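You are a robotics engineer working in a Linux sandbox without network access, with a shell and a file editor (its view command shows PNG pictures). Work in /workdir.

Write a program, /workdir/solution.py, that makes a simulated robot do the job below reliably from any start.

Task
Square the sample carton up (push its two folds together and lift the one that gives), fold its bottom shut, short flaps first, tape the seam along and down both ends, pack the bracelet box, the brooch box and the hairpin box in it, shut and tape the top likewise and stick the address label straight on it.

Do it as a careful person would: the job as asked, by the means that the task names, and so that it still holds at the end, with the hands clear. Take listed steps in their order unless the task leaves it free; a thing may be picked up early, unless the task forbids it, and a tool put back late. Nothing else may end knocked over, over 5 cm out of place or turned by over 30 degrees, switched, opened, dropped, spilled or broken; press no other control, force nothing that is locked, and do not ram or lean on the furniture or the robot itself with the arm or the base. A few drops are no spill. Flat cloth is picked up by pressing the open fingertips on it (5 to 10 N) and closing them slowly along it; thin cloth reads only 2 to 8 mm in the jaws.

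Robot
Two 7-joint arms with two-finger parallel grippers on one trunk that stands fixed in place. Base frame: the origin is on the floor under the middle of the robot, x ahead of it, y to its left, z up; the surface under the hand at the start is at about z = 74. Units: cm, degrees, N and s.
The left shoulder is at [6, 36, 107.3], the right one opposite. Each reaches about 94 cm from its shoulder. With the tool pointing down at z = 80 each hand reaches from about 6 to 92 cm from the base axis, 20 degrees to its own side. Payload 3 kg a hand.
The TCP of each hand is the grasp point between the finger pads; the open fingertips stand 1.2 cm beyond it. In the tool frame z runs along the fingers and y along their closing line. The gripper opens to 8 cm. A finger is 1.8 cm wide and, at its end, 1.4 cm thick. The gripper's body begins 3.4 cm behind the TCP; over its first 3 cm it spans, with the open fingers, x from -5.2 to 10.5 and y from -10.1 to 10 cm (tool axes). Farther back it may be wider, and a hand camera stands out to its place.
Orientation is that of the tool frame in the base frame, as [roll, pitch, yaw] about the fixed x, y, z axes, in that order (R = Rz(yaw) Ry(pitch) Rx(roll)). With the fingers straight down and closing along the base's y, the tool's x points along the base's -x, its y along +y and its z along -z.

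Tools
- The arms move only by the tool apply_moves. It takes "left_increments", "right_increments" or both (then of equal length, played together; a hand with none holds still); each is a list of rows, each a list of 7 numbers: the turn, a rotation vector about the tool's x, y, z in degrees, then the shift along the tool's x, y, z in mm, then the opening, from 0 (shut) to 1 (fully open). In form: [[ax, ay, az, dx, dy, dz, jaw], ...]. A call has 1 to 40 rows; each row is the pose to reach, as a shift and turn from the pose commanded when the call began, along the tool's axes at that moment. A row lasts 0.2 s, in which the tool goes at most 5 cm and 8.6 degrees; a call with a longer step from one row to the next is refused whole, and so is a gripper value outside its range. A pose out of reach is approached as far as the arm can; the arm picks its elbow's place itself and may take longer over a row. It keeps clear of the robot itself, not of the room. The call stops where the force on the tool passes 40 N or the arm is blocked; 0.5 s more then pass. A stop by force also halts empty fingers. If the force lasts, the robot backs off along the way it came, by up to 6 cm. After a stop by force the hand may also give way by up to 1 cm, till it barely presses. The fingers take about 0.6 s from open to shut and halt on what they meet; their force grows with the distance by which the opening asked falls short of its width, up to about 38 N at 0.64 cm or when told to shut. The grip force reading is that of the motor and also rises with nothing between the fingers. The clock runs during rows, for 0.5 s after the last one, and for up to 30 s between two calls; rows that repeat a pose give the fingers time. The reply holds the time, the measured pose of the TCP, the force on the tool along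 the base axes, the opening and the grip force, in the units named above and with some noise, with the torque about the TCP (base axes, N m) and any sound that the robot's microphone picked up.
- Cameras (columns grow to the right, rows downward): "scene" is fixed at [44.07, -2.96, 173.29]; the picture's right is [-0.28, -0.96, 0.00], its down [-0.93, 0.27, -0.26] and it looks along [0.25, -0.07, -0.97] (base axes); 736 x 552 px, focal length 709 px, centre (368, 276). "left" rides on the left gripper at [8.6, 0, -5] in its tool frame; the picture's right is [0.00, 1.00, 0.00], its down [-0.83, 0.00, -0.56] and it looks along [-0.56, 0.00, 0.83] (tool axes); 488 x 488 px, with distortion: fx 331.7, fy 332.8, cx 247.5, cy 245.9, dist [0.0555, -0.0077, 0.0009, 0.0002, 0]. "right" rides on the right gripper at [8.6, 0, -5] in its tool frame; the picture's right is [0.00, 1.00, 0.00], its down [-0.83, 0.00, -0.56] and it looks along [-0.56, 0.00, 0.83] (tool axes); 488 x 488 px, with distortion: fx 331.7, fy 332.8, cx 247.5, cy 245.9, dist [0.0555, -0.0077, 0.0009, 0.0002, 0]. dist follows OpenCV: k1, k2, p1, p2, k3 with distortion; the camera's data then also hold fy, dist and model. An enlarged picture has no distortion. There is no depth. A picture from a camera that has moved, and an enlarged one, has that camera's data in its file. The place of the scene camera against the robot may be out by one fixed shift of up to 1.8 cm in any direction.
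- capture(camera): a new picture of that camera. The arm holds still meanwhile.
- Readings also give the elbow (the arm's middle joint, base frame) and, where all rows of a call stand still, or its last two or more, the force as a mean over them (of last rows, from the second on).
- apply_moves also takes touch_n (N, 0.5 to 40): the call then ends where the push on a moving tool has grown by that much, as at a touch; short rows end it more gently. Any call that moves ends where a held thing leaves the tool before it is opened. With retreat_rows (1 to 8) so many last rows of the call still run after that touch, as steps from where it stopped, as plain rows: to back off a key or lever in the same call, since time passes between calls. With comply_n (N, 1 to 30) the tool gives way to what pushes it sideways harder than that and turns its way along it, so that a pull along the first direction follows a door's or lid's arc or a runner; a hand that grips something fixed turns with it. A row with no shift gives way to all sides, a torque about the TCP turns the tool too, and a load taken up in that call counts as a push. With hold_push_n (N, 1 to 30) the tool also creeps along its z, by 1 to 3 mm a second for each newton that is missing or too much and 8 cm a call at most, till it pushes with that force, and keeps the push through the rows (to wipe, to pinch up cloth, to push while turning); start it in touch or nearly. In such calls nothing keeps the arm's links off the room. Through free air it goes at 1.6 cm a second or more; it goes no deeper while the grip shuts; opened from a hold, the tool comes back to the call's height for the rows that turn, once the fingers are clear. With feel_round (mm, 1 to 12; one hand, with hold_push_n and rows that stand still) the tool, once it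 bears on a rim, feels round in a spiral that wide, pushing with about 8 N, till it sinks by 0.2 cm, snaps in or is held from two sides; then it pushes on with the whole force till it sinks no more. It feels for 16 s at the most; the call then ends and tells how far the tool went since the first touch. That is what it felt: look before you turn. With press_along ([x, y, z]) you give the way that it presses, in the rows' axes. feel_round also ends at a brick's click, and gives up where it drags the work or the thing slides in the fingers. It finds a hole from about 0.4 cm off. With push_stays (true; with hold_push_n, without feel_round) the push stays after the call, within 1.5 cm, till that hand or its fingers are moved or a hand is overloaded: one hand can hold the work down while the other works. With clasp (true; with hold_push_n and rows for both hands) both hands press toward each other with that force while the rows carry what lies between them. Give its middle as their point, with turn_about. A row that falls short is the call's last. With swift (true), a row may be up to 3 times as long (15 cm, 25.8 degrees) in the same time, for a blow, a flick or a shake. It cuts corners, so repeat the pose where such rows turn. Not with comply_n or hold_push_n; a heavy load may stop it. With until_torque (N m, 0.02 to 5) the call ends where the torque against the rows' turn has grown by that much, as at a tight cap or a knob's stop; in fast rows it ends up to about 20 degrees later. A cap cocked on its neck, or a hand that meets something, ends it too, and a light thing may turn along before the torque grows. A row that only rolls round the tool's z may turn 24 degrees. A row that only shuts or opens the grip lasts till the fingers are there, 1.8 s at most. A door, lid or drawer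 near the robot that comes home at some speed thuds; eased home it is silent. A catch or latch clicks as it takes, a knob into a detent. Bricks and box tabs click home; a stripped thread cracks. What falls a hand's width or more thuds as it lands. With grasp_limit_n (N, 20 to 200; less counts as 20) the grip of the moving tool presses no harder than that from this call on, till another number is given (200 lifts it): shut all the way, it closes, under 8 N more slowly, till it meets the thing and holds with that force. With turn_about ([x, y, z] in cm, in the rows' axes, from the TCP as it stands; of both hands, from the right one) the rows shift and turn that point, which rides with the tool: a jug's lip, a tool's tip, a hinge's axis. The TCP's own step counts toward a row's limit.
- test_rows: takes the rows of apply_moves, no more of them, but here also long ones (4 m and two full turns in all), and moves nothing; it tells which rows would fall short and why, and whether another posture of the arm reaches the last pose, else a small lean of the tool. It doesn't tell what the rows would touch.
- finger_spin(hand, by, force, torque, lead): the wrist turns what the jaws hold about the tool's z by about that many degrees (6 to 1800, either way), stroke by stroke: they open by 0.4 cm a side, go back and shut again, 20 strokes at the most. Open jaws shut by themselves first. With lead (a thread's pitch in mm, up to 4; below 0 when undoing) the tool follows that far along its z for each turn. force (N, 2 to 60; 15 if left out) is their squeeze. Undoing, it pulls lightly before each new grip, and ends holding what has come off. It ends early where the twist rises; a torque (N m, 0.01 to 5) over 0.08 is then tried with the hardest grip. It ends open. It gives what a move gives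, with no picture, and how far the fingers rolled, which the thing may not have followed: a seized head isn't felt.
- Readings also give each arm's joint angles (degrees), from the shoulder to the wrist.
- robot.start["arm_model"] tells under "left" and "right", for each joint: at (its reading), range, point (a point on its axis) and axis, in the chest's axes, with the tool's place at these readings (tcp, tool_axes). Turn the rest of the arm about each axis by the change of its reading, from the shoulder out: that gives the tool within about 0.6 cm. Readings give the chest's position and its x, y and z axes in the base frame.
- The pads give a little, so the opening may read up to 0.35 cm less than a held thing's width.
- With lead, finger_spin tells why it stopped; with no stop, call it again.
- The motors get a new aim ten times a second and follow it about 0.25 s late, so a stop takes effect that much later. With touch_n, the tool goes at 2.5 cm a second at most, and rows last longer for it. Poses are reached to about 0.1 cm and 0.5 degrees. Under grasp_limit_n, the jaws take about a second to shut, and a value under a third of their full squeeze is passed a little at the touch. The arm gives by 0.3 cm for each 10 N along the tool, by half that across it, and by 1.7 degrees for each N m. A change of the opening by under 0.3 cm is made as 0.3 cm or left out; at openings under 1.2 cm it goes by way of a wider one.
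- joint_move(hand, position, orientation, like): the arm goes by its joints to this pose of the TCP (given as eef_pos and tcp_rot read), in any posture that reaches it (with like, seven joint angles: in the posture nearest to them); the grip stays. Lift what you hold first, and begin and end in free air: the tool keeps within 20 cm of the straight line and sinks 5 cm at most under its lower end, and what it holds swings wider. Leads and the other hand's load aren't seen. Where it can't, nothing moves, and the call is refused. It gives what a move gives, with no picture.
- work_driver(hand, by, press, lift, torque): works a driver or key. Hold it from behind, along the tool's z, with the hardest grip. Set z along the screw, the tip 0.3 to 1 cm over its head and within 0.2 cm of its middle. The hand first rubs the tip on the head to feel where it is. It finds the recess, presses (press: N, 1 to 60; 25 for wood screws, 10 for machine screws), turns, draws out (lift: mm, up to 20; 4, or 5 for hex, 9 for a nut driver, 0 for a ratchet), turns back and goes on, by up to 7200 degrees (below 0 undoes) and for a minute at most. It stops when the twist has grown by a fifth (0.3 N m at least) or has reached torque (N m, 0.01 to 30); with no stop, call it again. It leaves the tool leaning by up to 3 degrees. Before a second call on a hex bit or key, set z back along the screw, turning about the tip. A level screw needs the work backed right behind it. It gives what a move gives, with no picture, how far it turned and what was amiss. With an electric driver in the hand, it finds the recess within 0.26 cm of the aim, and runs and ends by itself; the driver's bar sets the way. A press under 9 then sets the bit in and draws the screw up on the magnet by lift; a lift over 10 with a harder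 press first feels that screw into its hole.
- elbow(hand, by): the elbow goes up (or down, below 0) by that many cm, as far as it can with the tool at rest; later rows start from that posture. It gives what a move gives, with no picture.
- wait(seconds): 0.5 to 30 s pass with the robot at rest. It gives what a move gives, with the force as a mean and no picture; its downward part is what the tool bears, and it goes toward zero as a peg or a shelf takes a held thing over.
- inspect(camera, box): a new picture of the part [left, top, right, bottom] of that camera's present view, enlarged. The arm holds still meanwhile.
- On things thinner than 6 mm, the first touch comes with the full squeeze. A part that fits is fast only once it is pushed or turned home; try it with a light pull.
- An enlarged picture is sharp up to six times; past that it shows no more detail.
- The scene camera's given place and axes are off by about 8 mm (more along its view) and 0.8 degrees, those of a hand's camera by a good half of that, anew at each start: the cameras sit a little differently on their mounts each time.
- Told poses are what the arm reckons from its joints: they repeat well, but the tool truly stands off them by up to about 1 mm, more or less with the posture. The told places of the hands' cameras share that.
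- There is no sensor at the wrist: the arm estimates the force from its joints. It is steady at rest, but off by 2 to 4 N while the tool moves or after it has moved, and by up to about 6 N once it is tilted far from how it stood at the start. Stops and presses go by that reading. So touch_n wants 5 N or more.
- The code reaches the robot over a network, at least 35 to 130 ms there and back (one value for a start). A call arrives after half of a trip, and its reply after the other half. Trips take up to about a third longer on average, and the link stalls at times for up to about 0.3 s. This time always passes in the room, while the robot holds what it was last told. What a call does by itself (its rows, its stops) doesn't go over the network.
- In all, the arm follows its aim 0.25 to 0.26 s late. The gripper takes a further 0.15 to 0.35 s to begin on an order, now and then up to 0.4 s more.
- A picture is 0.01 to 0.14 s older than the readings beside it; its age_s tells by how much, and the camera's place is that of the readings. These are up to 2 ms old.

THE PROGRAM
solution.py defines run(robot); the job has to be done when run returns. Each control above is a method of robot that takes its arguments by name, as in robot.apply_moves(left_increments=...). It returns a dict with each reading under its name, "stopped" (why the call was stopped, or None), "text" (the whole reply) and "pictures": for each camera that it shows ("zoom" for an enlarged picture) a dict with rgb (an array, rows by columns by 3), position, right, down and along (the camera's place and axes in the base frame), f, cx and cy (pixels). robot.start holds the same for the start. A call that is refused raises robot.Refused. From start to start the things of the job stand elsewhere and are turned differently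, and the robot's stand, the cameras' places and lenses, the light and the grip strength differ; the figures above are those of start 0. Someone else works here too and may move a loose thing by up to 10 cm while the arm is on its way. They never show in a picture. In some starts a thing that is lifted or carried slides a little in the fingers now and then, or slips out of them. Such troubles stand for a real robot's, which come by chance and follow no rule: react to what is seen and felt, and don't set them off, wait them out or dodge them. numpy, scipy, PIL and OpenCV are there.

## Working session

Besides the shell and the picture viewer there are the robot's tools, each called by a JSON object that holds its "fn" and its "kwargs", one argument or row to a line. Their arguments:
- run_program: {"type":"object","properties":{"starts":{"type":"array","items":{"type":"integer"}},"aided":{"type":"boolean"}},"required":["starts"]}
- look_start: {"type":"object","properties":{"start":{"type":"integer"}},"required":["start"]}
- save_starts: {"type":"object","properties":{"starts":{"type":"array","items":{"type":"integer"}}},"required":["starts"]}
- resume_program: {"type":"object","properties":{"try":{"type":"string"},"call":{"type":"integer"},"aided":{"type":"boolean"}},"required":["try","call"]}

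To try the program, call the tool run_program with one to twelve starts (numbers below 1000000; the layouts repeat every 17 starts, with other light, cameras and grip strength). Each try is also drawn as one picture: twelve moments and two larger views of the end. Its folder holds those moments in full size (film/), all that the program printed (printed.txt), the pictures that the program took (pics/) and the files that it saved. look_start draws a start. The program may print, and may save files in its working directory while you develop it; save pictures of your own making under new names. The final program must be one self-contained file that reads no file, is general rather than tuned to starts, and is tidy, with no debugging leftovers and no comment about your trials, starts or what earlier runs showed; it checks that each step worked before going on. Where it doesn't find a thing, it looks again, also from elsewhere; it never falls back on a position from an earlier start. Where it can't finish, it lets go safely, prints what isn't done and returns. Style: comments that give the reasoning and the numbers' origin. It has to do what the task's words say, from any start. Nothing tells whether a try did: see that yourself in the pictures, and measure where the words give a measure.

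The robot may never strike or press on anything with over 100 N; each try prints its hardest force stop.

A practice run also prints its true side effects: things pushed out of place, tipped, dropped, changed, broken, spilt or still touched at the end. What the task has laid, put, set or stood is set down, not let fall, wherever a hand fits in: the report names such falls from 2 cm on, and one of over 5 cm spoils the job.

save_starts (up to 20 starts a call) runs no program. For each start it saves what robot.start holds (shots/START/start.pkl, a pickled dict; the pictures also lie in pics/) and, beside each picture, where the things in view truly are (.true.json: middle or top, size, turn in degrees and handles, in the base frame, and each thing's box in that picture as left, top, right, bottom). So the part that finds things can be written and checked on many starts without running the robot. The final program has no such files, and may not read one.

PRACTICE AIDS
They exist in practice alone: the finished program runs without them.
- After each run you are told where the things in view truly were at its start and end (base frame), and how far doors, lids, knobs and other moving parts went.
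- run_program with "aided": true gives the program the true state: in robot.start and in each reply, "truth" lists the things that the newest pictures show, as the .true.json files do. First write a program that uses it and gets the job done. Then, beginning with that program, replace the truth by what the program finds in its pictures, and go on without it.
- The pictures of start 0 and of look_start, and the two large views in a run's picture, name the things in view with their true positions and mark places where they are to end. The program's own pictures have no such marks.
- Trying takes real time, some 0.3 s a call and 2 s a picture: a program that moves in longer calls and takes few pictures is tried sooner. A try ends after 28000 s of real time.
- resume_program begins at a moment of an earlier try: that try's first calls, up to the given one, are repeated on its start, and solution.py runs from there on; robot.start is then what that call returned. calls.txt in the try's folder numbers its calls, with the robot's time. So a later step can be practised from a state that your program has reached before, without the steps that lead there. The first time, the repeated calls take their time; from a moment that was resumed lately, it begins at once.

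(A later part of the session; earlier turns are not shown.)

```bash
cd /workdir; sed -n 400,770p src/d_job.py
```

```text
            return Pose(hinge + aside * k.n + inward * m + up * Z, tool(m, lean, -Z), OPEN)
        self.arms.go(hand, [at(-1.8, -0.5, 48), at(-1.8, 4, 52), at(0.8, 3.6, 62), at(2, 2, 63), at(2, 0.6, 55),
                            at(2, 0.2, 52), at(1.8, -0.3, 48)], step=0.7, turn=3)
        self.arms.wait(4)
        self.arms.go(hand, [at(1.5, 3.5, 50), at(-3, 3, 50), at(-3, -2, 50), at(-1.8, -2, 50)], step=1.5)

    def square_up(self):
        """The right hand holds the far wall by its flap, the left swings the end wall square and a little past.

        The tube would spring back; the first short flap, once it is in, keeps it square.
        """
        arms, was = self.arms, self.carton
        a, n = was.a, was.n
        k = replace(was, c=was.c + WIDE / 2 * (direction(was.heading + was.skew) - n), skew=90)
        pinch = Pose(k.c + WIDE / 2 * n + 2 * a + (k.height - 1.7) * Z, tool(-a, 25, Z), 2.4)

        def wall(angle, off=0):
            along, normal = -direction(k.heading + angle), direction(k.heading + angle - 90)
            corner = k.c + 7.5 * n - 11 * a
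            return Pose(corner + 7.2 * along - (1.8 + off) * normal + (k.rim - 2.2) * Z, tool(normal, 45, -Z), OPEN)
        # With its elbow turned in, the left arm's wrist stays clear of its limits all through the swing.
        arms.hop({'left': wall(was.skew, 3.5).at_height(108), 'right': pinch + (5 * Z + 2 * a)}, 110,
                 {'left': [80, 17, -70, 110, 53, 94, -129]})
        arms.go('right', pinch, step=1)
        arms.grip('right', 0)
        if not 0.05 < arms.width('right') < 0.8:
            raise Snag('the far flap is not between the fingers')
        arms.go('left', wall(was.skew, 3.5))
        arms.go('left', [wall(angle) for angle in np.linspace(was.skew, 108, 9)], step=1, turn=3)
        arms.wait(6)
        arms.go('left', [wall(100), wall(90)], step=1, turn=3)
        self.push_short_flap('left', k, 0.4)
        arms.grip('right', 2.4)
        arms.hop({'right': Pose(k.c + 14.5 * a + k.rim * Z, tool(-a, 48, -Z), OPEN)}, 110)
        self.push_short_flap('right', k, 0)
        arms.move({hand: arms.aim[hand] + (-3 * k.inward(hand)) for hand in HANDS})
        self.carton = replace(k, skew=87.4).folded(left=65, right=65)
        self.view_carton(*SHORT_FLAPS)

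    # ------------------------------------------------------------ flaps

    def crease_short_flaps(self):
        """Fold both short flaps so far past level that they rest there.

        A crease keeps about two thirds of the angle that it is held at for some seconds. Each hand
        straddles an end wall and closes its inner finger on it, with the flap in between. The top flaps
        come from farther back and lack the walls' friction, so they are pressed closer.
        """
        arms, k = self.arms, self.carton
        closest = 1.3 if k.stage == 'bottom up' else 1.0

        def both(inner, up, gap=OPEN):
            poses = {}
            for hand in ('right', 'left'):
                m = k.inward(hand)
                # The cameras are on the near side, turned outward a little to clear each other.
                camera = -k.n * cosd(12) - m * sind(12)
                poses[hand] = Pose(k.c + (inner - gap / 2 - 11) * m + (k.rim + up) * Z, tool(m, 8, camera), gap)
            return poses

        def follow(*points, **options):
            poses = [both(*point) for point in points]
            arms.move({hand: [pose[hand] for pose in poses] for hand in HANDS}, **options)
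        if min(k.flaps[side] for side in SHORT_FLAPS) < 40:
            arms.hop(both(-2.8, 4.2), k.rim + 20)
            follow((-0.5, 4.0), (1.4, 3.4), (2.4, 2.0), step=0.8)
        else:
            arms.hop(both(2.4, 6), k.rim + 20)
        follow((2.4, -2.2), step=0.8, settle=2)
        follow((1.3, -2.2, 3.2), (closest, -2.2, 2 * closest + 0.6), step=0.8, settle=6)
        arms.wait(8)
        follow((2.3, -2.2), step=1, settle=5)
        follow((2.3, 6), step=1, settle=3)
        self.carton = k.folded(left=100, right=100)
        self.view_carton(*SHORT_FLAPS)
        if min(self.carton.flaps[side] for side in SHORT_FLAPS) < 86:
            raise Snag('a short flap has sprung back')
        self.creased.add(k.stage)

    def spread_long_flaps(self):
        """Bend the long flaps outward, far past where they should rest, to make room for a hand."""
        arms = self.arms
        k = self.carton

        def both(angle, lean, inward=0, up=0):
            poses = {}
            for hand, side in (('right', 'near'), ('left', 'far')):
                m = k.inward(side)
                poses[hand] = tip_at(k.on_flap(side, angle, 5.5, 1) + (inward + 0.18) * m + up * Z, tool(m, lean, -m), 0.9, OPEN)
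            return poses
        arms.hop(both(0, 25, 2, 4), 107)
        way = [both(0, 25, 2)] + [both(*step) for step in (
            (0, 25), (-20, 25), (-40, 25), (-60, 15), (-80, 8), (-100, 0), (-115, 0), (-130, 0))]
        arms.move({hand: [poses[hand] for poses in way] for hand in HANDS}, step=0.8, settle=2)
        arms.move(both(-60, 0, 0, 4))
        self.carton = k.folded(near=-75, far=-75)
        self.view_carton(*LONG_FLAPS)

    @staticmethod
    def behind_flap(k, side, angle, along, out=4.8):
        """Open jaws on the outside of a long flap. They grip too well to slide, so they follow its arc."""
        m = k.inward(side)
        lean = float(np.interp(angle, (-30, 0, 90), (20, 25, 38)))
        R = tool(m, lean, -Z)
        if angle < -lean:       # the flap's edge lies on the fingers' sides
            point = k.on_flap(side, angle, FLAP, -1) + (FLAP - out) * R[:, 2]
        else:
            point = k.on_flap(side, angle, out, -1)
        return tip_at(point + along * k.a, R, float(np.interp(angle + lean, (70, 110), (-0.9, 0.9))), OPEN)

    def shut_long_flaps(self):
        """Shut both long flaps, one under each hand, then hold both down with the left hand alone."""
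        arms, k = self.arms, self.carton
        sides = {'right': 'near', 'left': 'far'}

        def both(angle):
            return {'right': self.behind_flap(k, 'near', angle, 5.5), 'left': self.behind_flap(k, 'far', angle, 0)}
        first = min(k.flaps[side] for side in LONG_FLAPS) - 5
        outside = {hand: pose + (-2.5 * k.inward(sides[hand])) for hand, pose in both(first).items()}
        arms.hop(outside, k.rim + 18)
        way = [both(angle) for angle in np.linspace(first, 90, math.ceil((90 - first) / 15) + 1)]
        # A short flap that stands too high would jam them, and would then have to be creased again.
        self.creased.discard(k.stage)
        arms.move({hand: [poses[hand] for poses in way] for hand in HANDS}, step=0.8, settle=2)
        self.creased.add(k.stage)
        self.carton = k.folded(near=40, far=40)
        arms.move({hand: pose + (-0.45 * Z) for hand, pose in both(90).items()}, step=0.3)
        arms.wait(8)

        # The left hand lets its flap rise and comes back from the left end, a finger on either side of the seam.
        def straddle(angle):
            return tip_at(k.on_flap('far', angle, 6, -1) - 8 * k.a - 1.7 * k.n, tool(k.a, 20, -k.a), 0.9, 3.4)
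        back = [both(angle)['left'] for angle in (75, 60, 45, 30, 15)]
        arms.go('left', back + [back[-1] + (6 * Z + k.n)], step=1.5)
        arms.hop({'left': straddle(10) + 3 * Z}, k.rim + 18)
        arms.go('left', [straddle(angle) for angle in (10, 25, 40, 55, 70, 80, 90)], step=0.8)
        arms.shift('left', -0.6 * Z, step=0.3, settle=2)
        arms.go('right', [arms.aim['right'] + 1.5 * Z, arms.aim['right'] + (8 * Z - 5 * k.n)])
        self.carton, self.next_carton = k.folded(near=90, far=90), self.carton
        self.view_carton(hands=['right'], apart=18)

    # ------------------------------------------------------------ taping

    def gun_posture(self, pose):
        """Elbow out and wrist turned over: the usual posture cannot lean the hand forward so near the base."""
        bearing = heading_of(pose.p - SHOULDER['right'])
        return [bearing - 50, 45, 38, 120, -90, 10, -120 + bearing - self.gun.heading]

    def take_gun(self):
        """Grasp the handle next to the roll, leaning so that its tail bears on the hand: the gun is nose-heavy."""
        arms = self.arms
        grip = Pose(vec(3.5, 0, 0.15), tool(X, 29, X), 4.8)
        pose = self.gun @ grip
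        arms.hop({'right': pose + 18 * Z}, 104, {'right': self.gun_posture(pose)})
        for attempt in range(4):
            arms.go('right', self.gun @ grip + 11 * Z, settle=2)
            was, self.gun = self.gun, self.eyes.gun(self.eyes.look('right'), self.gun)
            pose = self.gun @ grip
            if np.linalg.norm(self.gun.p - was.p) < 1.5:
                arms.go('right', pose + 4.5 * Z)
                if not arms.go('right', pose + 0.8 * Z, step=0.5, touch_n=8):
                    break
        else:
            raise Snag("the fingers do not get down beside the gun's handle")
        self.gun_home = self.gun_home or self.gun
        arms.go('right', pose + (-0.3 * Z), step=0.3)
        arms.grip('right', 0, grasp_limit_n=200)
        if abs(arms.width('right') - 2.2) > 0.5:
            raise Snag("the gun's handle is not between the fingers")
        self.put_down = self.return_gun
        arms.shift('right', 12 * Z, step=1.5)
        arms.shift('right', 20 * Z)

    def return_gun(self):
        arms = self.arms
        pose = self.gun_home @ self.eyes.held_gun(self.eyes.look('right'))
        arms.rise(104, 'right')
        arms.swing('right', pose + 24 * Z, self.gun_posture(pose))
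        arms.go('right', pose + 2 * Z)
        arms.go('right', pose + (-1 * Z), step=0.3, touch_n=5)
        self.put_down = None
        arms.grip('right', 4.8)
        arms.go('right', pose.opened(4.8) + 18 * Z, settle=2)
        self.gun = self.eyes.gun(self.eyes.look('right'), self.gun_home)

    def tape_seam(self):
        """Roll the tape up the right end wall, along the seam and down the left end wall, and cut it there."""
        self.shut_long_flaps()
        arms, k = self.arms, self.carton
        top = k.rim + 0.2
        self.next_carton = k.folded(near=40, far=40)
        self.take_gun()
        grip = self.eyes.held_gun(self.eyes.look('right'))

        def roller(s, up, lean=0):
            """The roller's axle s along the way from the middle and `up` over the top; the gun leans forward."""
            R = turned(-k.n, lean) @ np.column_stack([-Z, k.a, -k.n])
            return Pose(k.c - s * k.a + (top + up) * Z - R @ ROLLER, R) @ grip
        arms.swing('right', roller(-20, 96 - top if top < 90 else 8), [-80, 80, 85, 125, -115, 16, 33])
        arms.go('right', [roller(-17, 4), roller(-16, 0.8)], settle=3)
        grip = self.eyes.held_gun(self.eyes.look(*HANDS))
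        arms.go('right', roller(-15, -5.3, 6))
        # The axle is 12.55 from the middle when the roller touches an end wall; the rest is pressure. Sideways
        # the gun yields in the jaws at about 5 N, so the way leads ever deeper to keep that force up.
        arms.go('right', [roller(-13.2, -5.3, 6), roller(-11.5, -5.3, 6)], step=0.4, settle=2)
        arms.go('right', roller(-10.9, -0.7, 6), step=0.4, settle=1)
        # The roller would catch on the flaps' edge: it passes 0.5 cm over it and then comes down.
        arms.go('right', [roller(-12.2, -0.3, 3), roller(-12.2, 0.8), roller(-11.6, 1.8), roller(-10.6, 1.8)], step=0.4)
        arms.go('right', roller(-10.6, 1.0), step=0.3, settle=2)
        arms.go('right', roller(-2, 1.0), step=0.7)

        # The tape now holds the flaps. The left hand clears the way and steadies the carton from the far side.
        hold = Pose(k.c - 2 * k.a + 6.3 * k.n + (top + 1.5) * Z, tool(-k.n, 35, -Z), 4.8)
        arms.go('left', [arms.aim['left'] + 6 * Z, replace(arms.aim['left'], p=k.c - 16 * k.a + 14 * k.n + (top + 12) * Z)])
        arms.swing('left', hold + (6 * Z + 3 * k.n), [-20, 60, 50, 80, 20, 90, -110])
        arms.go('left', hold + 1 * Z)
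        arms.go('left', hold + (-1 * Z), step=0.4, settle=2)
        # The blade trails the roller: the gun leans forward to keep it off the wall, and back again to cut.
        arms.go('right', [roller(3, 1, 20), roller(9, 1, 50)], step=1, turn=3)
        arms.go('right', [roller(11.5, 1, 55), roller(12.3, 0.6, 62), roller(12.3, -0.2, 66), roller(11.6, -0.9, 66),
                          roller(11.2, -2, 66), roller(11, -5, 66)], step=0.4, turn=2, settle=2)
        arms.go('right', [roller(11.4, -5, 54), roller(11.5, -5, 46), roller(11.7, -5, 38)], step=0.5, turn=2, settle=2)
        arms.go('right', roller(15, -5, 35), step=0.5)
        arms.go('right', roller(18, 3, 30), step=1)
        arms.shift('left', 8 * Z + 3 * k.n)
        arms.go('right', roller(0, 12))
        arms.shift('left', 10 * Z + 12 * k.n - 12 * k.a)
        self.return_gun()
        gaps = self.eyes.tape_gaps(self.view_carton(), self.carton)
        if gaps:
            raise Snag('there is no tape ' + ' or '.join(gaps))
        self.taped.add(k.stage)

    def turn_over(self):
        """Clamp the end walls between the open hands and roll the carton over about its seam."""
        arms, k = self.arms, self.carton
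        held = 84.5         # a little below the weight's middle, clear of the walls' lower edge
        stood = TABLE + k.rim + CARD - held

        def both(c, z, roll, pitch, off=0):
            poses = {}
            for hand in ('right', 'left'):
                m, edge = k.inward(hand), 0.9 * np.sign(pitch)
                R = tool(m, 90 - pitch, Z)
                # 0.5 cm inside the wall's face gives a clamping force of about 12 N.
                p = (0.5 - 11.36 - off) * m + edge * Z - R @ vec(edge, 0, TIP)
                poses[hand] = Pose(c + z * Z, turned(k.a, roll)) @ Pose(p, R, OPEN)
            return poses
        arms.hop(both(k.c, held, 0, 26, 5), 106, {'right': [9, 46, -8, 94, 56, 88, 32], 'left': [16, 24, 16, 136, 144, 41, 8]})
        arms.move(both(k.c, held, 0, 26), step=0.5, settle=2)
        to = self.work_place
        turned_over = Carton(to, k.heading, 'upright', 180 - k.skew)
        self.next_carton, self.put_down = turned_over, functools.partial(self.lower, *HANDS)
        way = [both(k.c, held + 4, 0, 20)] + [both(to, 94, roll, 0) for roll in (0, 60, 120, 180)] + [both(to, stood + 3, 180, -40)]
        arms.move({hand: [poses[hand] for poses in way] for hand in HANDS}, step=2, turn=6)
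        arms.move(both(to, stood - 0.3, 180, -40), step=0.15, touch_n=6)
        self.put_down = None
        arms.move({hand: arms.aim[hand] + (-3 * k.inward(hand)) for hand in HANDS}, step=0.7)
        self.carton = turned_over
        self.view_carton()

    # ------------------------------------------------------------ label

    def stick_label(self):
        """Peel the label off by its overhang and lay it, far end first, along the top's far flap."""
        arms = self.arms
        arms.park('right')
        # Any flatter than 50 degrees from the vertical, the hand's body would meet the table.
        R = tool(X, 50, Y)
        grip = Pose(vec(1.6 - LABEL[0] / 2, 0, 0.3) - TIP * R[:, 2], R, 3.6)
        pose, u = self.label @ grip, self.label.R[:, 0]
        arms.hop({'left': pose + (9 * Z - 6 * u)}, 102, {'left': [-heading_of(pose.p - SHOULDER['left']) - 40, 58, 48, 95, -125, 35, 12]})
        for attempt in range(3):
            was, self.label = self.label, self.eyes.label(self.eyes.look('left'), self.label)
            pose, u = self.label @ grip, self.label.R[:, 0]
            if np.linalg.norm(self.label.p - was.p) < 1.5:
                break
            arms.go('left', pose + (9 * Z - 6 * u), settle=2)
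        arms.go('left', pose + (1 * Z - 4 * u))
        arms.go('left', pose, step=1)
        arms.grip('left', 0)
        arms.go('left', [pose.opened(0) + rise for rise in (2 * Z, 5 * Z + u, 9 * Z + 2 * u, 15 * Z + 2 * u)], step=1)
        self.view_carton(hands=['right'], apart=22)
        k = self.carton
        top = k.rim + CARD / 2

        def lay(along, up, gap=0):
            return Pose(k.c + WIDE / 4 * k.n + along * k.a + (top + up) * Z, tool(k.a, 50, k.n), gap)

        def dab(along, up, lean):
            return tip_at(k.c + WIDE / 4 * k.n + along * k.a + (top + up) * Z, tool(-k.a, lean, k.a), 0.9 * (lean > 0), 3.2)
        # Its free end hangs 7.2 cm ahead of the TCP and 8.6 cm below it.
        arms.go('left', lay(-1.7, 13))
        arms.go('left', [lay(-1.7, 8.8), lay(-2, 8.2), lay(-3.2, 6), lay(-4.4, 4), lay(-5, 2.6)], step=0.7)
        # The glue holds the lower finger too: the right hand pins the label while the left one pulls away.
        arms.go('right', [dab(8, 8, 20), dab(4, 1, 20)])
        arms.go('right', dab(4, -0.4, 20), step=0.4, settle=2)
        arms.grip('left', 1)
        arms.go('left', [lay(-6.5, 2.8, 1), lay(-8.5, 3.5, 1), lay(-12, 8, 1), lay(-14, 14, 1)], step=0.5)
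        arms.park('left')
        for along in (4.6, 2.3, 0, -2.3, -4.6):
            arms.go('right', [arms.aim['right'] + 2 * Z, dab(along, 1.5, 0)])
            arms.go('right', dab(along, -0.3, 0), step=0.5, settle=3)
        self.eyes.stuck_label(self.view_carton(), lying_at(k.c + WIDE / 4 * k.n + top * Z, k.heading))
        self.labelled = True

    # ------------------------------------------------------------ all of it

    def next_step(self):
        """What the state of the things calls for."""
        k = self.carton
        if k.stage != 'upright' and self.boxes_in_the_way():
            return self.clear_workplace
        if k.stage == 'lying':
            return self.drag_flat if not self.lies_in_place(2.5, 7) else self.open_tube if k.skew < 10 else self.stand_tube
        if k.stage in self.taped:
            return self.turn_over if k.stage == 'bottom up' else None if self.labelled else self.stick_label
        if k.skew < 80:
            return self.square_up
        if k.stage == 'upright' and self.boxes:
            return self.spread_long_flaps if max(k.flaps[side] for side in LONG_FLAPS) > -50 else self.pack
        return self.tape_seam if k.stage in self.creased else self.crease_short_flaps

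    def let_go(self):
        """Set down what is held, open the jaws, and draw the hands back and up."""
        arms = self.arms
        put_down, self.put_down = self.put_down, None
        if put_down and not arms.dropped:
            with contextlib.suppress(*self.troubles):
                put_down()
        arms.dropped = False
        for hand in HANDS:
            with contextlib.suppress(*self.troubles):
                arms.grip(hand, min(OPEN, arms.width(hand) + 2), grasp_limit_n=200)
                if arms.aim[hand].p[2] < 104:
                    arms.shift(hand, -4 * arms.aim[hand].R[:, 2], step=1)
                    arms.rise(108, hand)

    def left_undone(self):
        parts = {'shutting and taping the bottom': 'bottom up' in self.taped,
                 **{f'packing the {name} box': name in self.packed for name in BOXES},
                 'shutting and taping the top': 'upright' in self.taped, 'sticking the label on': self.labelled}
        return [part for part, done in parts.items() if not done]

    def do(self, step):
        step()

    def work(self):
        """Work through the steps; after a setback let go, look round and go on from what is seen."""
        for setbacks in range(10):
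            try:
                self.take_stock(setbacks)
                for _ in range(30):
                    step = self.next_step()
                    if not step:
                        return
                    self.do(step)
            except self.troubles as trouble:
                print('Setback:', trouble)
                self.let_go()


def run(robot):
    job = Job(robot)
    job.work()
    with contextlib.suppress(*job.troubles):
        job.arms.park(*HANDS)
    undone = job.left_undone()
    print('Not done: ' + ', '.join(undone) + '.' if undone else 'The carton is packed, taped and labelled.')
```

```bash
cd /workdir; cat dev.py; cat exp.py; cat solution.py; ls tools; cat tools/full.sh tools/res.sh tools/bad.sh tools/ed.py tools/vis.py
```

```text
"""dev driver: logging, comparison with truth, dumps, resume"""
import sys, pickle, os, traceback, time, builtins
sys.path.insert(0,'/workdir')
src=''.join(open(f'/workdir/src/{f}').read() for f in sorted(os.listdir('/workdir/src')) if f.endswith('.py'))
if not os.path.exists('/workdir/prog.py') or open('/workdir/prog.py').read()!=src: open('/workdir/prog.py','w').write(src)
import prog as P
from prog import *
np.set_printoptions(precision=2, suppress=True, linewidth=150)
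class D: live=False; n=0; truth={}; seen={}; step=''; last=None
def log(*a):
    if D.live:
        with open('log.txt','a') as f: builtins.print(*a, file=f)
def fmt(v,n=1): return '['+' '.join(f'{x:.{n}f}' for x in v)+']'
WATCH=('blue tape gun','label feeder','bracelet box','brooch box','hairpin box','sample carton')
def note(rep):
    for t in rep.get('truth') or []:
        k=t['name'].replace('sample carton ',''); old=D.truth.get(k)
        if k in WATCH and old and np.linalg.norm(np.subtract(t['centre'],old['centre']))>1.5: log(f"#  moved {k} {fmt(old['centre'])} y{old['yaw']:.0f} (#{D.seen[k]}) -> {fmt(t['centre'])} y{t['yaw']:.0f} t{t['tilt']}")
        D.truth[k]=t; D.seen[k]=D.n
_call=P.Arms.call
def call(self,control,**kw):
    D.n+=1
    try: rep=_call(self,control,**kw)
    except self.robot.Refused as e: log(f'#{D.n} REFUSED {control}',e); D.n-=1; raise
    if control in ('apply_moves','joint_move','wait'):
        hs=[h for h in HANDS if h+'_increments' in kw or kw.get('hand')==h] or HANDS
        o=''
        for h in hs:
            o+=f" {h[0].upper()}{fmt(self.pose(h).p)} F{fmt(self.force(h),0)} w{self.width(h):.1f}"+(f"/{rep[h+'_grip_force']:.0f}" if rep[h+'_grip_force']>3 else '')
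            q=np.array(rep[h+'_joint angles']); lo=np.array([-164,-99,-164,6,-164,-33,-209]); hi=np.array([164,99,164,174,164,179,119])
            if control=='joint_move' or np.minimum(q-lo,hi-q).min()<8: o+=' q'+fmt(q,0)
        extra=[l[:170] for l in rep['text'].split('\n') if not l.startswith(('left_','right_','clock','chest','left joints','right joints','stop','truth'))]
        log(f"#{D.n} {control[0]}{o}",(rep['stopped'] or '')[8:110],*extra)
    note(rep)
    return rep
P.Arms.call=call
def fresh(k): return D.seen.get(k,-9)>=D.n-3
def tpose(t,off=0): return lying_at(t['centre'],t['yaw']+off)
def true_box(name,guess=None): return tpose(D.truth[name+' box'],90)
def true_gun():
    p=tpose(D.truth['blue tape gun'])@lying_at((-9.3,-1.7,0),0); p.p[2]=TABLE+GUN_MIDDLE; return p
def true_held(tl):
    t=D.truth['blue tape gun']; h,c=tl.inverse().place([t['handles'][0],t['centre']]); u=unit((c-h)*(1,0,1)); v=-Y
    return Pose((h+c-9.3*u)/2*(1,0,1),np.column_stack([u,v,np.cross(u,v)])).inverse()
def true_label(): return tpose(D.truth['address label'],90)
def true_carton(g):
    t=D.truth['sample carton']; a=direction(t['yaw']); n=np.cross(Z,a)
    sk=[(D.seen[k],v(D.truth[k]['now'])) for k,v in (('left wall',lambda x:x),('right wall',lambda x:x),('back wall',lambda x:180-x)) if k in D.truth]
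    sk=max(sk)[1] if sk else 2
    c=level(t['centre'])
    if g.stage=='lying': return replace(g,c=c+7.5*cosd(sk)*a,heading=t['yaw'],skew=sk)
    w='bottom' if g.stage=='bottom up' else 'top'
    names=dict(left='left',right='right',near='front',far='back') if w=='bottom' else dict(left='left',right='right',near='back',far='front')
    fl={s:(D.truth[f'{k} {w} flap']['now'] if fresh(f'{k} {w} flap') else g.flaps[s]) for s,k in names.items()}
    if w=='bottom': c=c+7.5*direction(t['yaw']+sk)+0.18*n
    else: sk=180-sk; c=c-7.5*direction(t['yaw']+sk)-0.18*n
    return replace(g,c=c,heading=t['yaw'],skew=sk,flaps=fl)
def show(k): return f"{k.stage[:3]} {fmt(k.c[:2])} h{k.heading:.1f} sk{k.skew:.0f} "+' '.join(f'{s[0]}{v:.0f}' for s,v in k.flaps.items() if k.stage!='lying')
def dump(kind,views,**kw):
    if not D.live: return
    ps=[]
    for v in views:
        d=dict(v.data); d['png']=cv2.imencode('.png',d.pop('rgb'))[1]; d.pop('truth',None); ps.append(d)
    os.makedirs('looks',exist_ok=True)
    pickle.dump(dict(kind=kind,step=D.step,pictures=ps,truth={k:v for k,v in D.truth.items() if fresh(k)},**kw),open(f'looks/{D.n:04d}_{kind}.pkl','wb'))
_vi=P.View.__init__
def vi(self,picture,hand,tl,cam): _vi(self,picture,hand,tl,cam); self.data={**picture,'hand':hand,'tool':(tl.p,tl.R,tl.gap)}
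P.View.__init__=vi
_acc=P.Eyes.accept
def acc(self,what,found,*a): D.last=found; return _acc(self,what,found,*a)
P.Eyes.accept=acc
def tell(what,p,truth,key,period=360,more=''):
    o=f'e{D.last.edges:.2f} c{D.last.colour:.2f}'; bad=False
    try:
        t=truth(); t=lying_at(t.c,t.heading) if isinstance(t,Carton) else t
        d=(t.R.T@(p.p-t.p))[:2]; a=wrap(p.heading-t.heading,period); bad=fresh(key) and (np.abs(d).max()>0.6 or abs(a)>2.5)
        o=f"err{fmt(d)} {a:.1f} "+o+('' if fresh(key) else ' stale')+(f" tilt{D.truth[key]['tilt']}" if D.truth[key]['tilt'] not in(0,90,180) else '')
    except KeyError: pass
    log('!!' if bad else '  ',what,o,more)
def guarded(f):
    def g(self,*a,**k):
        try: return f(self,*a,**k)
        except Snag as e: log('!! unseen',e,f'e{D.last.edges:.2f} c{D.last.colour:.2f} #{D.n}' if D.last else ''); raise
    return g
def T(f):
    try: return f()
    except KeyError: return None
class Eyes2(P.Eyes):
    def calibrate(self,views):
        dump('survey',views); pickle.dump(D.truth,open('looks/survey_truth.pk','wb')); super().calibrate(views); pickle.dump(self.cameras,open('cameras.pk','wb'))
    @guarded
    def gun(self,views,guess=None):
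        dump('gun' if guess else 'stock',views,guess=guess,true=T(true_gun)); r=super().gun(views,guess); tell(f'gun {fmt(r.p[:2])} {r.heading:.0f}',r,true_gun,'blue tape gun'); return r
    @guarded
    def label(self,views,guess=None):
        if guess: dump('label',views,guess=guess,true=T(true_label))
        r=super().label(views,guess); tell(f'label {fmt(r.p[:2])} {r.heading:.0f}',r,true_label,'address label'); return r
    @guarded
    def box(self,name,views,guess=None,*a):
        if guess: dump('box',views,guess=guess,true=T(lambda:true_box(name)),name=name)
        r=super().box(name,views,guess,*a); tell(f'{name} {fmt(r.p[:2])} {r.heading:.0f}',r,lambda:true_box(name),name+' box',180); return r
    @guarded
    def lying_carton(self,views,skew):
        r=super().lying_carton(views,skew); tell('carton '+show(r),lying_at(r.c,r.heading),lambda:true_carton(r),'sample carton'); return r
    @guarded
    def carton(self,views,guess,loose=()):
        t=T(lambda:true_carton(guess)); dump('carton',views,guess=guess,true=t,loose=loose); r=super().carton(views,guess,loose)
        tell('carton '+show(r),lying_at(r.c,r.heading),lambda:true_carton(r),'sample carton',more='true '+' '.join(f"{(t.skew if n=='skew' else t.flaps[n]):.0f}" for n in loose) if t and loose else ''); return r
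    def held_gun(self,views):
        t=T(lambda:true_held(views[-1].tool)); dump('heldgun',views,true=t); r=super().held_gun(views); sl=lambda g: math.degrees(math.asin(g.R[0,2]))
        if t: e=t.place(r.inverse().place(ROLLER))-ROLLER
        log('!!' if t and (abs(e[0])>.3 or abs(e[2])>.7) else '  ','heldgun',fmt(r.p,2),round(sl(r),1),*(['true',fmt(t.p,2),round(sl(t),1),'roller err',fmt(e)] if t else [])); return r
    @guarded
    def stuck_label(self,views,guess):
        dump('stuck',views,guess=guess); r=super().stuck_label(views,guess); q=guess.inverse()@r
        tell(f'stuck {fmt(q.p[:2])} {q.heading:.1f}',r,true_label,'address label',180); return r
class Halt(Exception): pass
class Job2(P.Job):
    count=0; until=None; most=99
    def do(self,step):
        pickle.dump(dict(n=D.n,truth=D.truth,seen=D.seen,aim=self.arms.aim,job={k:v for k,v in self.__dict__.items() if k not in('arms','eyes','troubles','until','most')},eyes={k:v for k,v in self.eyes.__dict__.items() if k!='arms'}),open(f'state{self.count}.pk','wb'))
        D.step=step.__name__
        if self.until and D.step==self.until[0]:
            self.until[1]-=1
            if self.until[1]<=0: raise Halt()
        log(f'STEP {self.count} {D.step} call {D.n}'); self.count+=1
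        step()
    def take_stock(self,setbacks):
        if D.resumed: D.resumed=False; return
        D.step='stock'; super().take_stock(setbacks)
    def let_go(self):
        e=sys.exc_info()[1]; tb=[f for f in traceback.extract_tb(e.__traceback__) if f.filename.endswith('prog.py')]
        log(f'!! SETBACK #{D.n}',str(e)[:140],' '.join(f'{f.name}:{f.lineno}' for f in tb[1:3]))
        self.most-=1
        if self.most<0: raise Halt()
        super().let_go()
    def check_packed(self,name,views):
        dump('packed',views,name=name,carton=self.carton); k=self.carton
        if name+' box' in D.truth:
            t=D.truth[name+' box']; d=vec(*t['centre'])-k.c
            log('   packed',name,round(d@k.a,1),round(d@k.n,1),t['centre'][2],round(wrap(t['yaw']+90-k.heading,180)),t['tilt'])
        super().check_packed(name,views)
def drive(robot,state=None,first=0,until=None,most=3,patch=None):
    D.live=True; D.n=0; D.truth={}; D.seen={}; D.resumed=bool(state); D.last=None
    job=Job2(robot); job.eyes=Eyes2(job.arms); job.most=most
    if until: n,_,c=until.partition(':'); job.until=[n,int(c or 1)]
    if state:
        s=pickle.load(open(f'/workdir/runs/{state}/state{first}.pk','rb')); D.n=s['n']; D.truth=s['truth']; D.seen=s['seen']
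        job.__dict__.update(s['job']); job.eyes.__dict__.update(s['eyes']); job.arms.aim=s['aim']; pickle.dump(job.eyes.cameras,open('cameras.pk','wb')); open('parent','w').write(state)
    note(robot.start)
    if patch: patch(job)
    try:
        job.work(); job.arms.park(*HANDS); log('DONE',D.n,job.left_undone())
    except Halt: log('HALT',D.n)
    except Exception as e: log('!! CRASH',repr(e)[:200],''.join(traceback.format_tb(e.__traceback__)[-3:]))
import sys,copy; sys.path.insert(0,'/workdir/tools')
from vis import *
sl=lambda g: math.degrees(math.asin(g.R[0,2]))
TAIL=vec(-5,0,1.2)
def grip_of(v): return Pose(TAIL+v[0]*X,turned(Y,v[1]))@Pose(vec(3.47,0,0.08)-TAIL,tool(X,27,X))
NOSE=Shape([],[np.linspace((19,-4.2,w),(23.2,-4.4,w),9) for w in (-2.4,2.4)],'tape',spots(0*X,2.5,4,4)@turned(X,90)+(21.8,-4.4,0))
RIM=Shape([],GUN.lines[:2],'blue',spots(ROLL+2.4*Z,4.4,4.4,4))
ims=[]
for run in [f'076_start{i}' for i in (35,39,40,44,46)]:
    e,_=eyes_for(run)
    for f in sorted(glob.glob(f'runs/{run}/looks/*heldgun.pkl')):
        d=load(f,e); vs=d['views']; t=d.get('true'); tl=vs[-1].tool
        if not t: continue
        o=f[14:17]+f[-16:-12]+f' true {t.p[0]:.2f} {t.p[2]:.2f} {sl(t):.1f}'; turn=0
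        if len(vs)>1:
            r=fit(vs[:1],lambda v: NOSE.at(tl@grip_of((0,v[0])).inverse()),[(0,)],(10,)); turn=r.values[0]; o+=f' turn {turn:.1f} e{r.edges:.2f} c{r.colour:.2f}'
            ims.append(draw(vs[0],NOSE.at(tl@grip_of((0,turn)).inverse()))[780:,300:700])
        elif abs(sl(t)-27)<1: continue
        r=fit(vs[-1:],lambda v: GUN.at(tl@grip_of((v[0],turn)).inverse()),[(0,)],(2.5,)); g=grip_of((r.values[0],turn))
        print(o,f" | {fmt(r.values,2)} e{r.edges:.2f} c{r.colour:.2f} err{fmt(t.place(g.inverse().place(ROLLER))-ROLLER,2)}")
sheet(ims,3)
import sys; sys.path.insert(0,'/workdir')
import dev
def run(robot): dev.drive(robot,until='',most=2)
bad.sh
brief.sh
dry.py
ed.py
ends.py
full.sh
gunk.py
gunk2.py
gunk3.py
gunk4.py
gunrect.py
k.py
labk.py
lay2.py
layouts.py
log.sh
montage.py
nulltest.py
pics.py
res.sh
sheet.py
t_looks.py
t_survey.py
vis.py
#!/bin/bash
# full.sh [until[:n]] [most setbacks]
printf "import sys; sys.path.insert(0,'/workdir')\nimport dev\ndef run(robot): dev.drive(robot,until='$1',most=${2:-3})\n" > /workdir/solution.py
cd /workdir; python3 -c "import dev"
#!/bin/bash
# res.sh run step [until] [most]: write a resuming solution.py and tell the call
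r=$(basename $(ls -d /workdir/runs/$1 | tail -1))
printf "import sys; sys.path.insert(0,'/workdir')\nimport dev\ndef run(robot): dev.drive(robot,state='$r',first=$2,until='$3',most=${4:-1})\n" > /workdir/solution.py
echo $r $(python3 -c "
import sys,pickle; sys.path.insert(0,'/workdir'); import dev
print(pickle.load(open('/workdir/runs/$r/state$2.pk','rb'))['n'])")
#!/bin/bash
# bad.sh run_glob: only the troubles
for r in $(ls -d /workdir/runs/$1* | sort -V); do echo "== $(basename $r) $(grep -c ^STEP $r/log.txt) steps; $(grep ^STEP $r/log.txt | tail -1); $(tail -1 $r/log.txt | cut -c1-80)"; grep -E "^!!|passed its limit" $r/log.txt | cut -c1-${2:-170} | head -${3:-12}; done
"""tiny edit helper: with Ed('d_job') as f: f.sub(a,b)"""
class Ed:
    def __init__(s,n): s.p=n if '/' in n else f'/workdir/src/{n}.py'; s.s=open(s.p).read()
    def __enter__(s): return s
    def __exit__(s,t,*a):
        if t is None: open(s.p,'w').write(s.s)
    def sub(s,a,b):
        assert s.s.count(a)==1,(s.s.count(a),a); s.s=s.s.replace(a,b)
    def span(s,a,b,new):
        assert s.s.count(a)==1,(s.s.count(a),a); i=s.s.index(a); j=s.s.index(b,i) if b else len(s.s); s.s=s.s[:i]+new+s.s[j:]
import sys,os,pickle,glob,time; sys.path.insert(0,'/workdir')
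import dev
from prog import *
import prog as P
from builtins import print
fmt=dev.fmt
def load(f,eyes):
    d=pickle.load(open(f,'rb')); vs=[]
    for p in d['pictures']:
        p['rgb']=cv2.imdecode(p['png'],1); vs.append(P.View(p,p['hand'],Pose(*p['tool']),eyes.cameras[p['hand']]))
    d['views']=vs; return d
ALIAS={'069_start4':'067_start4','070_start4':'067_start4','073_start4':'067_start4'}
def eyes_for(run,fresh=False):
    run=ALIAS.get(run,run)
    while os.path.exists(f'/workdir/runs/{run}/parent'): run=open(f'/workdir/runs/{run}/parent').read()
    e=P.Eyes(None); f=f'/workdir/runs/{run}/cameras.pk'
    d=load(glob.glob(f'/workdir/runs/{run}/looks/*_survey.pkl')[0],e)
    if os.path.exists(f) and not fresh: [e.cameras[h].__dict__.update(c.__dict__) for h,c in pickle.load(open(f,'rb')).items()]
    else: e.calibrate(d['views']); pickle.dump(e.cameras,open(f,'wb'))
    e.find_table(d['views']); return e,d
def sheet(ims,cols,name='m1',scale=1):
    ims=[np.clip(i,0,255).astype(np.uint8) for i in ims]; h=max(i.shape[0] for i in ims); w=max(i.shape[1] for i in ims)
    ims=[cv2.copyMakeBorder(i,0,h-i.shape[0],0,w-i.shape[1],cv2.BORDER_CONSTANT) for i in ims]
    while len(ims)%cols: ims.append(ims[0]*0)
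    m=np.vstack([np.hstack(ims[i:i+cols]) for i in range(0,len(ims),cols)])
    cv2.imwrite(f'/workdir/view/{name}.jpg',cv2.resize(m,None,fx=scale,fy=scale,interpolation=cv2.INTER_AREA)[...,::-1],[1,90])

def draw(v,shape,colour=(0,255,255),im=None,s=2):
    im=cv2.resize(np.clip(v.rgb*1.2,0,255).astype(np.uint8),None,fx=s,fy=s,interpolation=cv2.INTER_CUBIC) if im is None else im
    a,b=shape.strokes(); ok=~shape.hides((a+b)/2,v.pose.p)
    for p in v.project((a+b)[ok]/2): cv2.circle(im,tuple(np.round(((p+.5)*s-.5)*8).astype(int).clip(-99999,99999).tolist()),10,colour,-1,cv2.LINE_AA,3)
    return im
```

```bash
cd /workdir; for r in runs/07[46]_start*; do grep -n -B4 -A1 "left the tool\|left the t" $r/log.txt | cut -c1-230 | sed "s|^|$(basename $r) |"; done 2>/dev/null | head -70; du -sh runs; df -h /workdir | tail -1; nproc
```

```text
074_start8 179-   gun [48.4 -76.5 76.9] 6.000000000000001
074_start8 180-#181 a R[51.9 -76.0 78.0] F[0 -3 0] w4.8 
074_start8 181-#182 a R[51.8 -76.1 76.9] F[-1 -4 4] w4.8 
074_start8 182-#183 a R[51.9 -76.1 76.9] F[0 -3 4] w2.2/37 
074_start8 183:#184 a R[51.9 -76.0 88.5] F[0 -2 1] w0.0/26 in row 8 (right hand): the held thing left the tool; the commanded pose is now the measured one
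074_start8 184:FAIL 8 tape the bottom Snag('stopped in row 8 (right hand): the held thing left the tool; the commanded pose is now the measured one')
074_start8 185-
076_start35 42-   bracelet [63.5 -7.4] 133 err[0.0 0.1] -0.4 e0.71 c0.86 
076_start35 43-#37 a L[63.6 -7.4 80.0] F[0 1 1] w7.4 
076_start35 44-#38 a L[63.5 -7.4 76.5] F[-0 0 1] w7.4 
076_start35 45-#39 a L[63.5 -7.4 76.5] F[0 0 1] w4.8/18 
076_start35 46:#40 a L[63.5 -7.4 81.5] F[-0 1 -0] w4.3 in row 5 (left hand): the held thing left the tool; the commanded pose is now the measured one
076_start35 47:!! SETBACK #40 stopped in row 5 (left hand): the held thing left the tool; the commanded pose is now the measured one clear_workplace:993 carry_box:1069
076_start35 48-#41 a L[63.5 -7.4 81.5] F[-0 1 -0] w6.3 
076_start36 188-#  moved blue tape gun [65.4 -68.8 88.8] y15 (#166) -> [65.4 -68.8 109.0] y15 t2
076_start36 189-   heldgun [3.47 0.00 0.05] 27.0 true [3.46 0.00 0.03] 27.3 roller err [-0.0 0.0 0.1]
076_start36 190-#169 j R[67.7 -34.4 119.1] F[-3 2 -4] w2.2/31 q[-91 64 99 126 -71 19 8] 
076_start36 191-#  moved blue tape gun [65.4 -68.8 109.0] y15 (#168) -> [68.8 -35.9 113.2] y9 t90
076_start36 192:#170 a R[65.5 -31.1 111.9] F[-3 1 2] w0.0/24 in row 5 (right hand): the held thing left the tool; the commanded pose is now the measured one heard: thud
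076_start36 193:!! SETBACK #170 stopped in row 5 (right hand): the held thing left the tool; the commanded pose is now the measured one tape_seam:1438 go:220
076_start36 194-#171 a L[51.1 -8.6 93.4] F[0 2 6] w5.4 
076_start39 229-#197 a R[59.2 -53.6 81.5] F[-1 -1 -1] w4.8 
076_start39 230-#198 a R[59.2 -53.6 77.9] F[0 -1 0] w4.8 
076_start39 231-#199 a R[59.1 -53.6 76.9] F[-3 0 2] w4.8 
076_start39 232-#200 a R[59.2 -53.6 77.0] F[-0 -0 2] w2.2/22 
076_start39 233:#201 a R[59.2 -53.6 86.4] F[1 -2 1] w0.0/17 in row 7 (right hand): the held thing left the tool; the commanded pose is now the measured one
076_start39 234:!! SETBACK #201 stopped in row 7 (right hand): the held thing left the tool; the commanded pose is now the measured one tape_seam:1430 take_gun:1409
076_start39 235-#202 a L[50.6 -7.4 93.2] F[2 -0 6] w5.4 
076_start40 194-#  moved blue tape gun [69.4 -35.6 113.4] y24 (#169) -> [67.2 -32.3 106.1] y29 t91
076_start40 195-   heldgun [3.47 0.00 0.05] 27.0 true [3.56 0.00 0.15] 28.3 roller err [0.1 0.0 0.5]
076_start40 196-#173 a R[64.5 -28.3 106.0] F[-2 -1 -2] w2.2/31 
076_start40 197-#  moved blue tape gun [67.2 -32.3 106.1] y29 (#172) -> [65.9 -30.1 100.5] y-51 t91
076_start40 198:#174 a R[62.7 -25.6 106.0] F[-1 -1 2] w0.0/24 in row 10 (right hand): the held thing left the tool; the commanded pose is now the measured one heard: thud
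076_start40 199:!! SETBACK #174 stopped in row 10 (right hand): the held thing left the tool; the commanded pose is now the measured one tape_seam:1443 go:220
076_start40 200-#175 a L[51.1 -8.7 93.4] F[1 1 5] w5.4 
1.2G	runs
/dev/vda        252G  2.6G   79G   4% /
2
```

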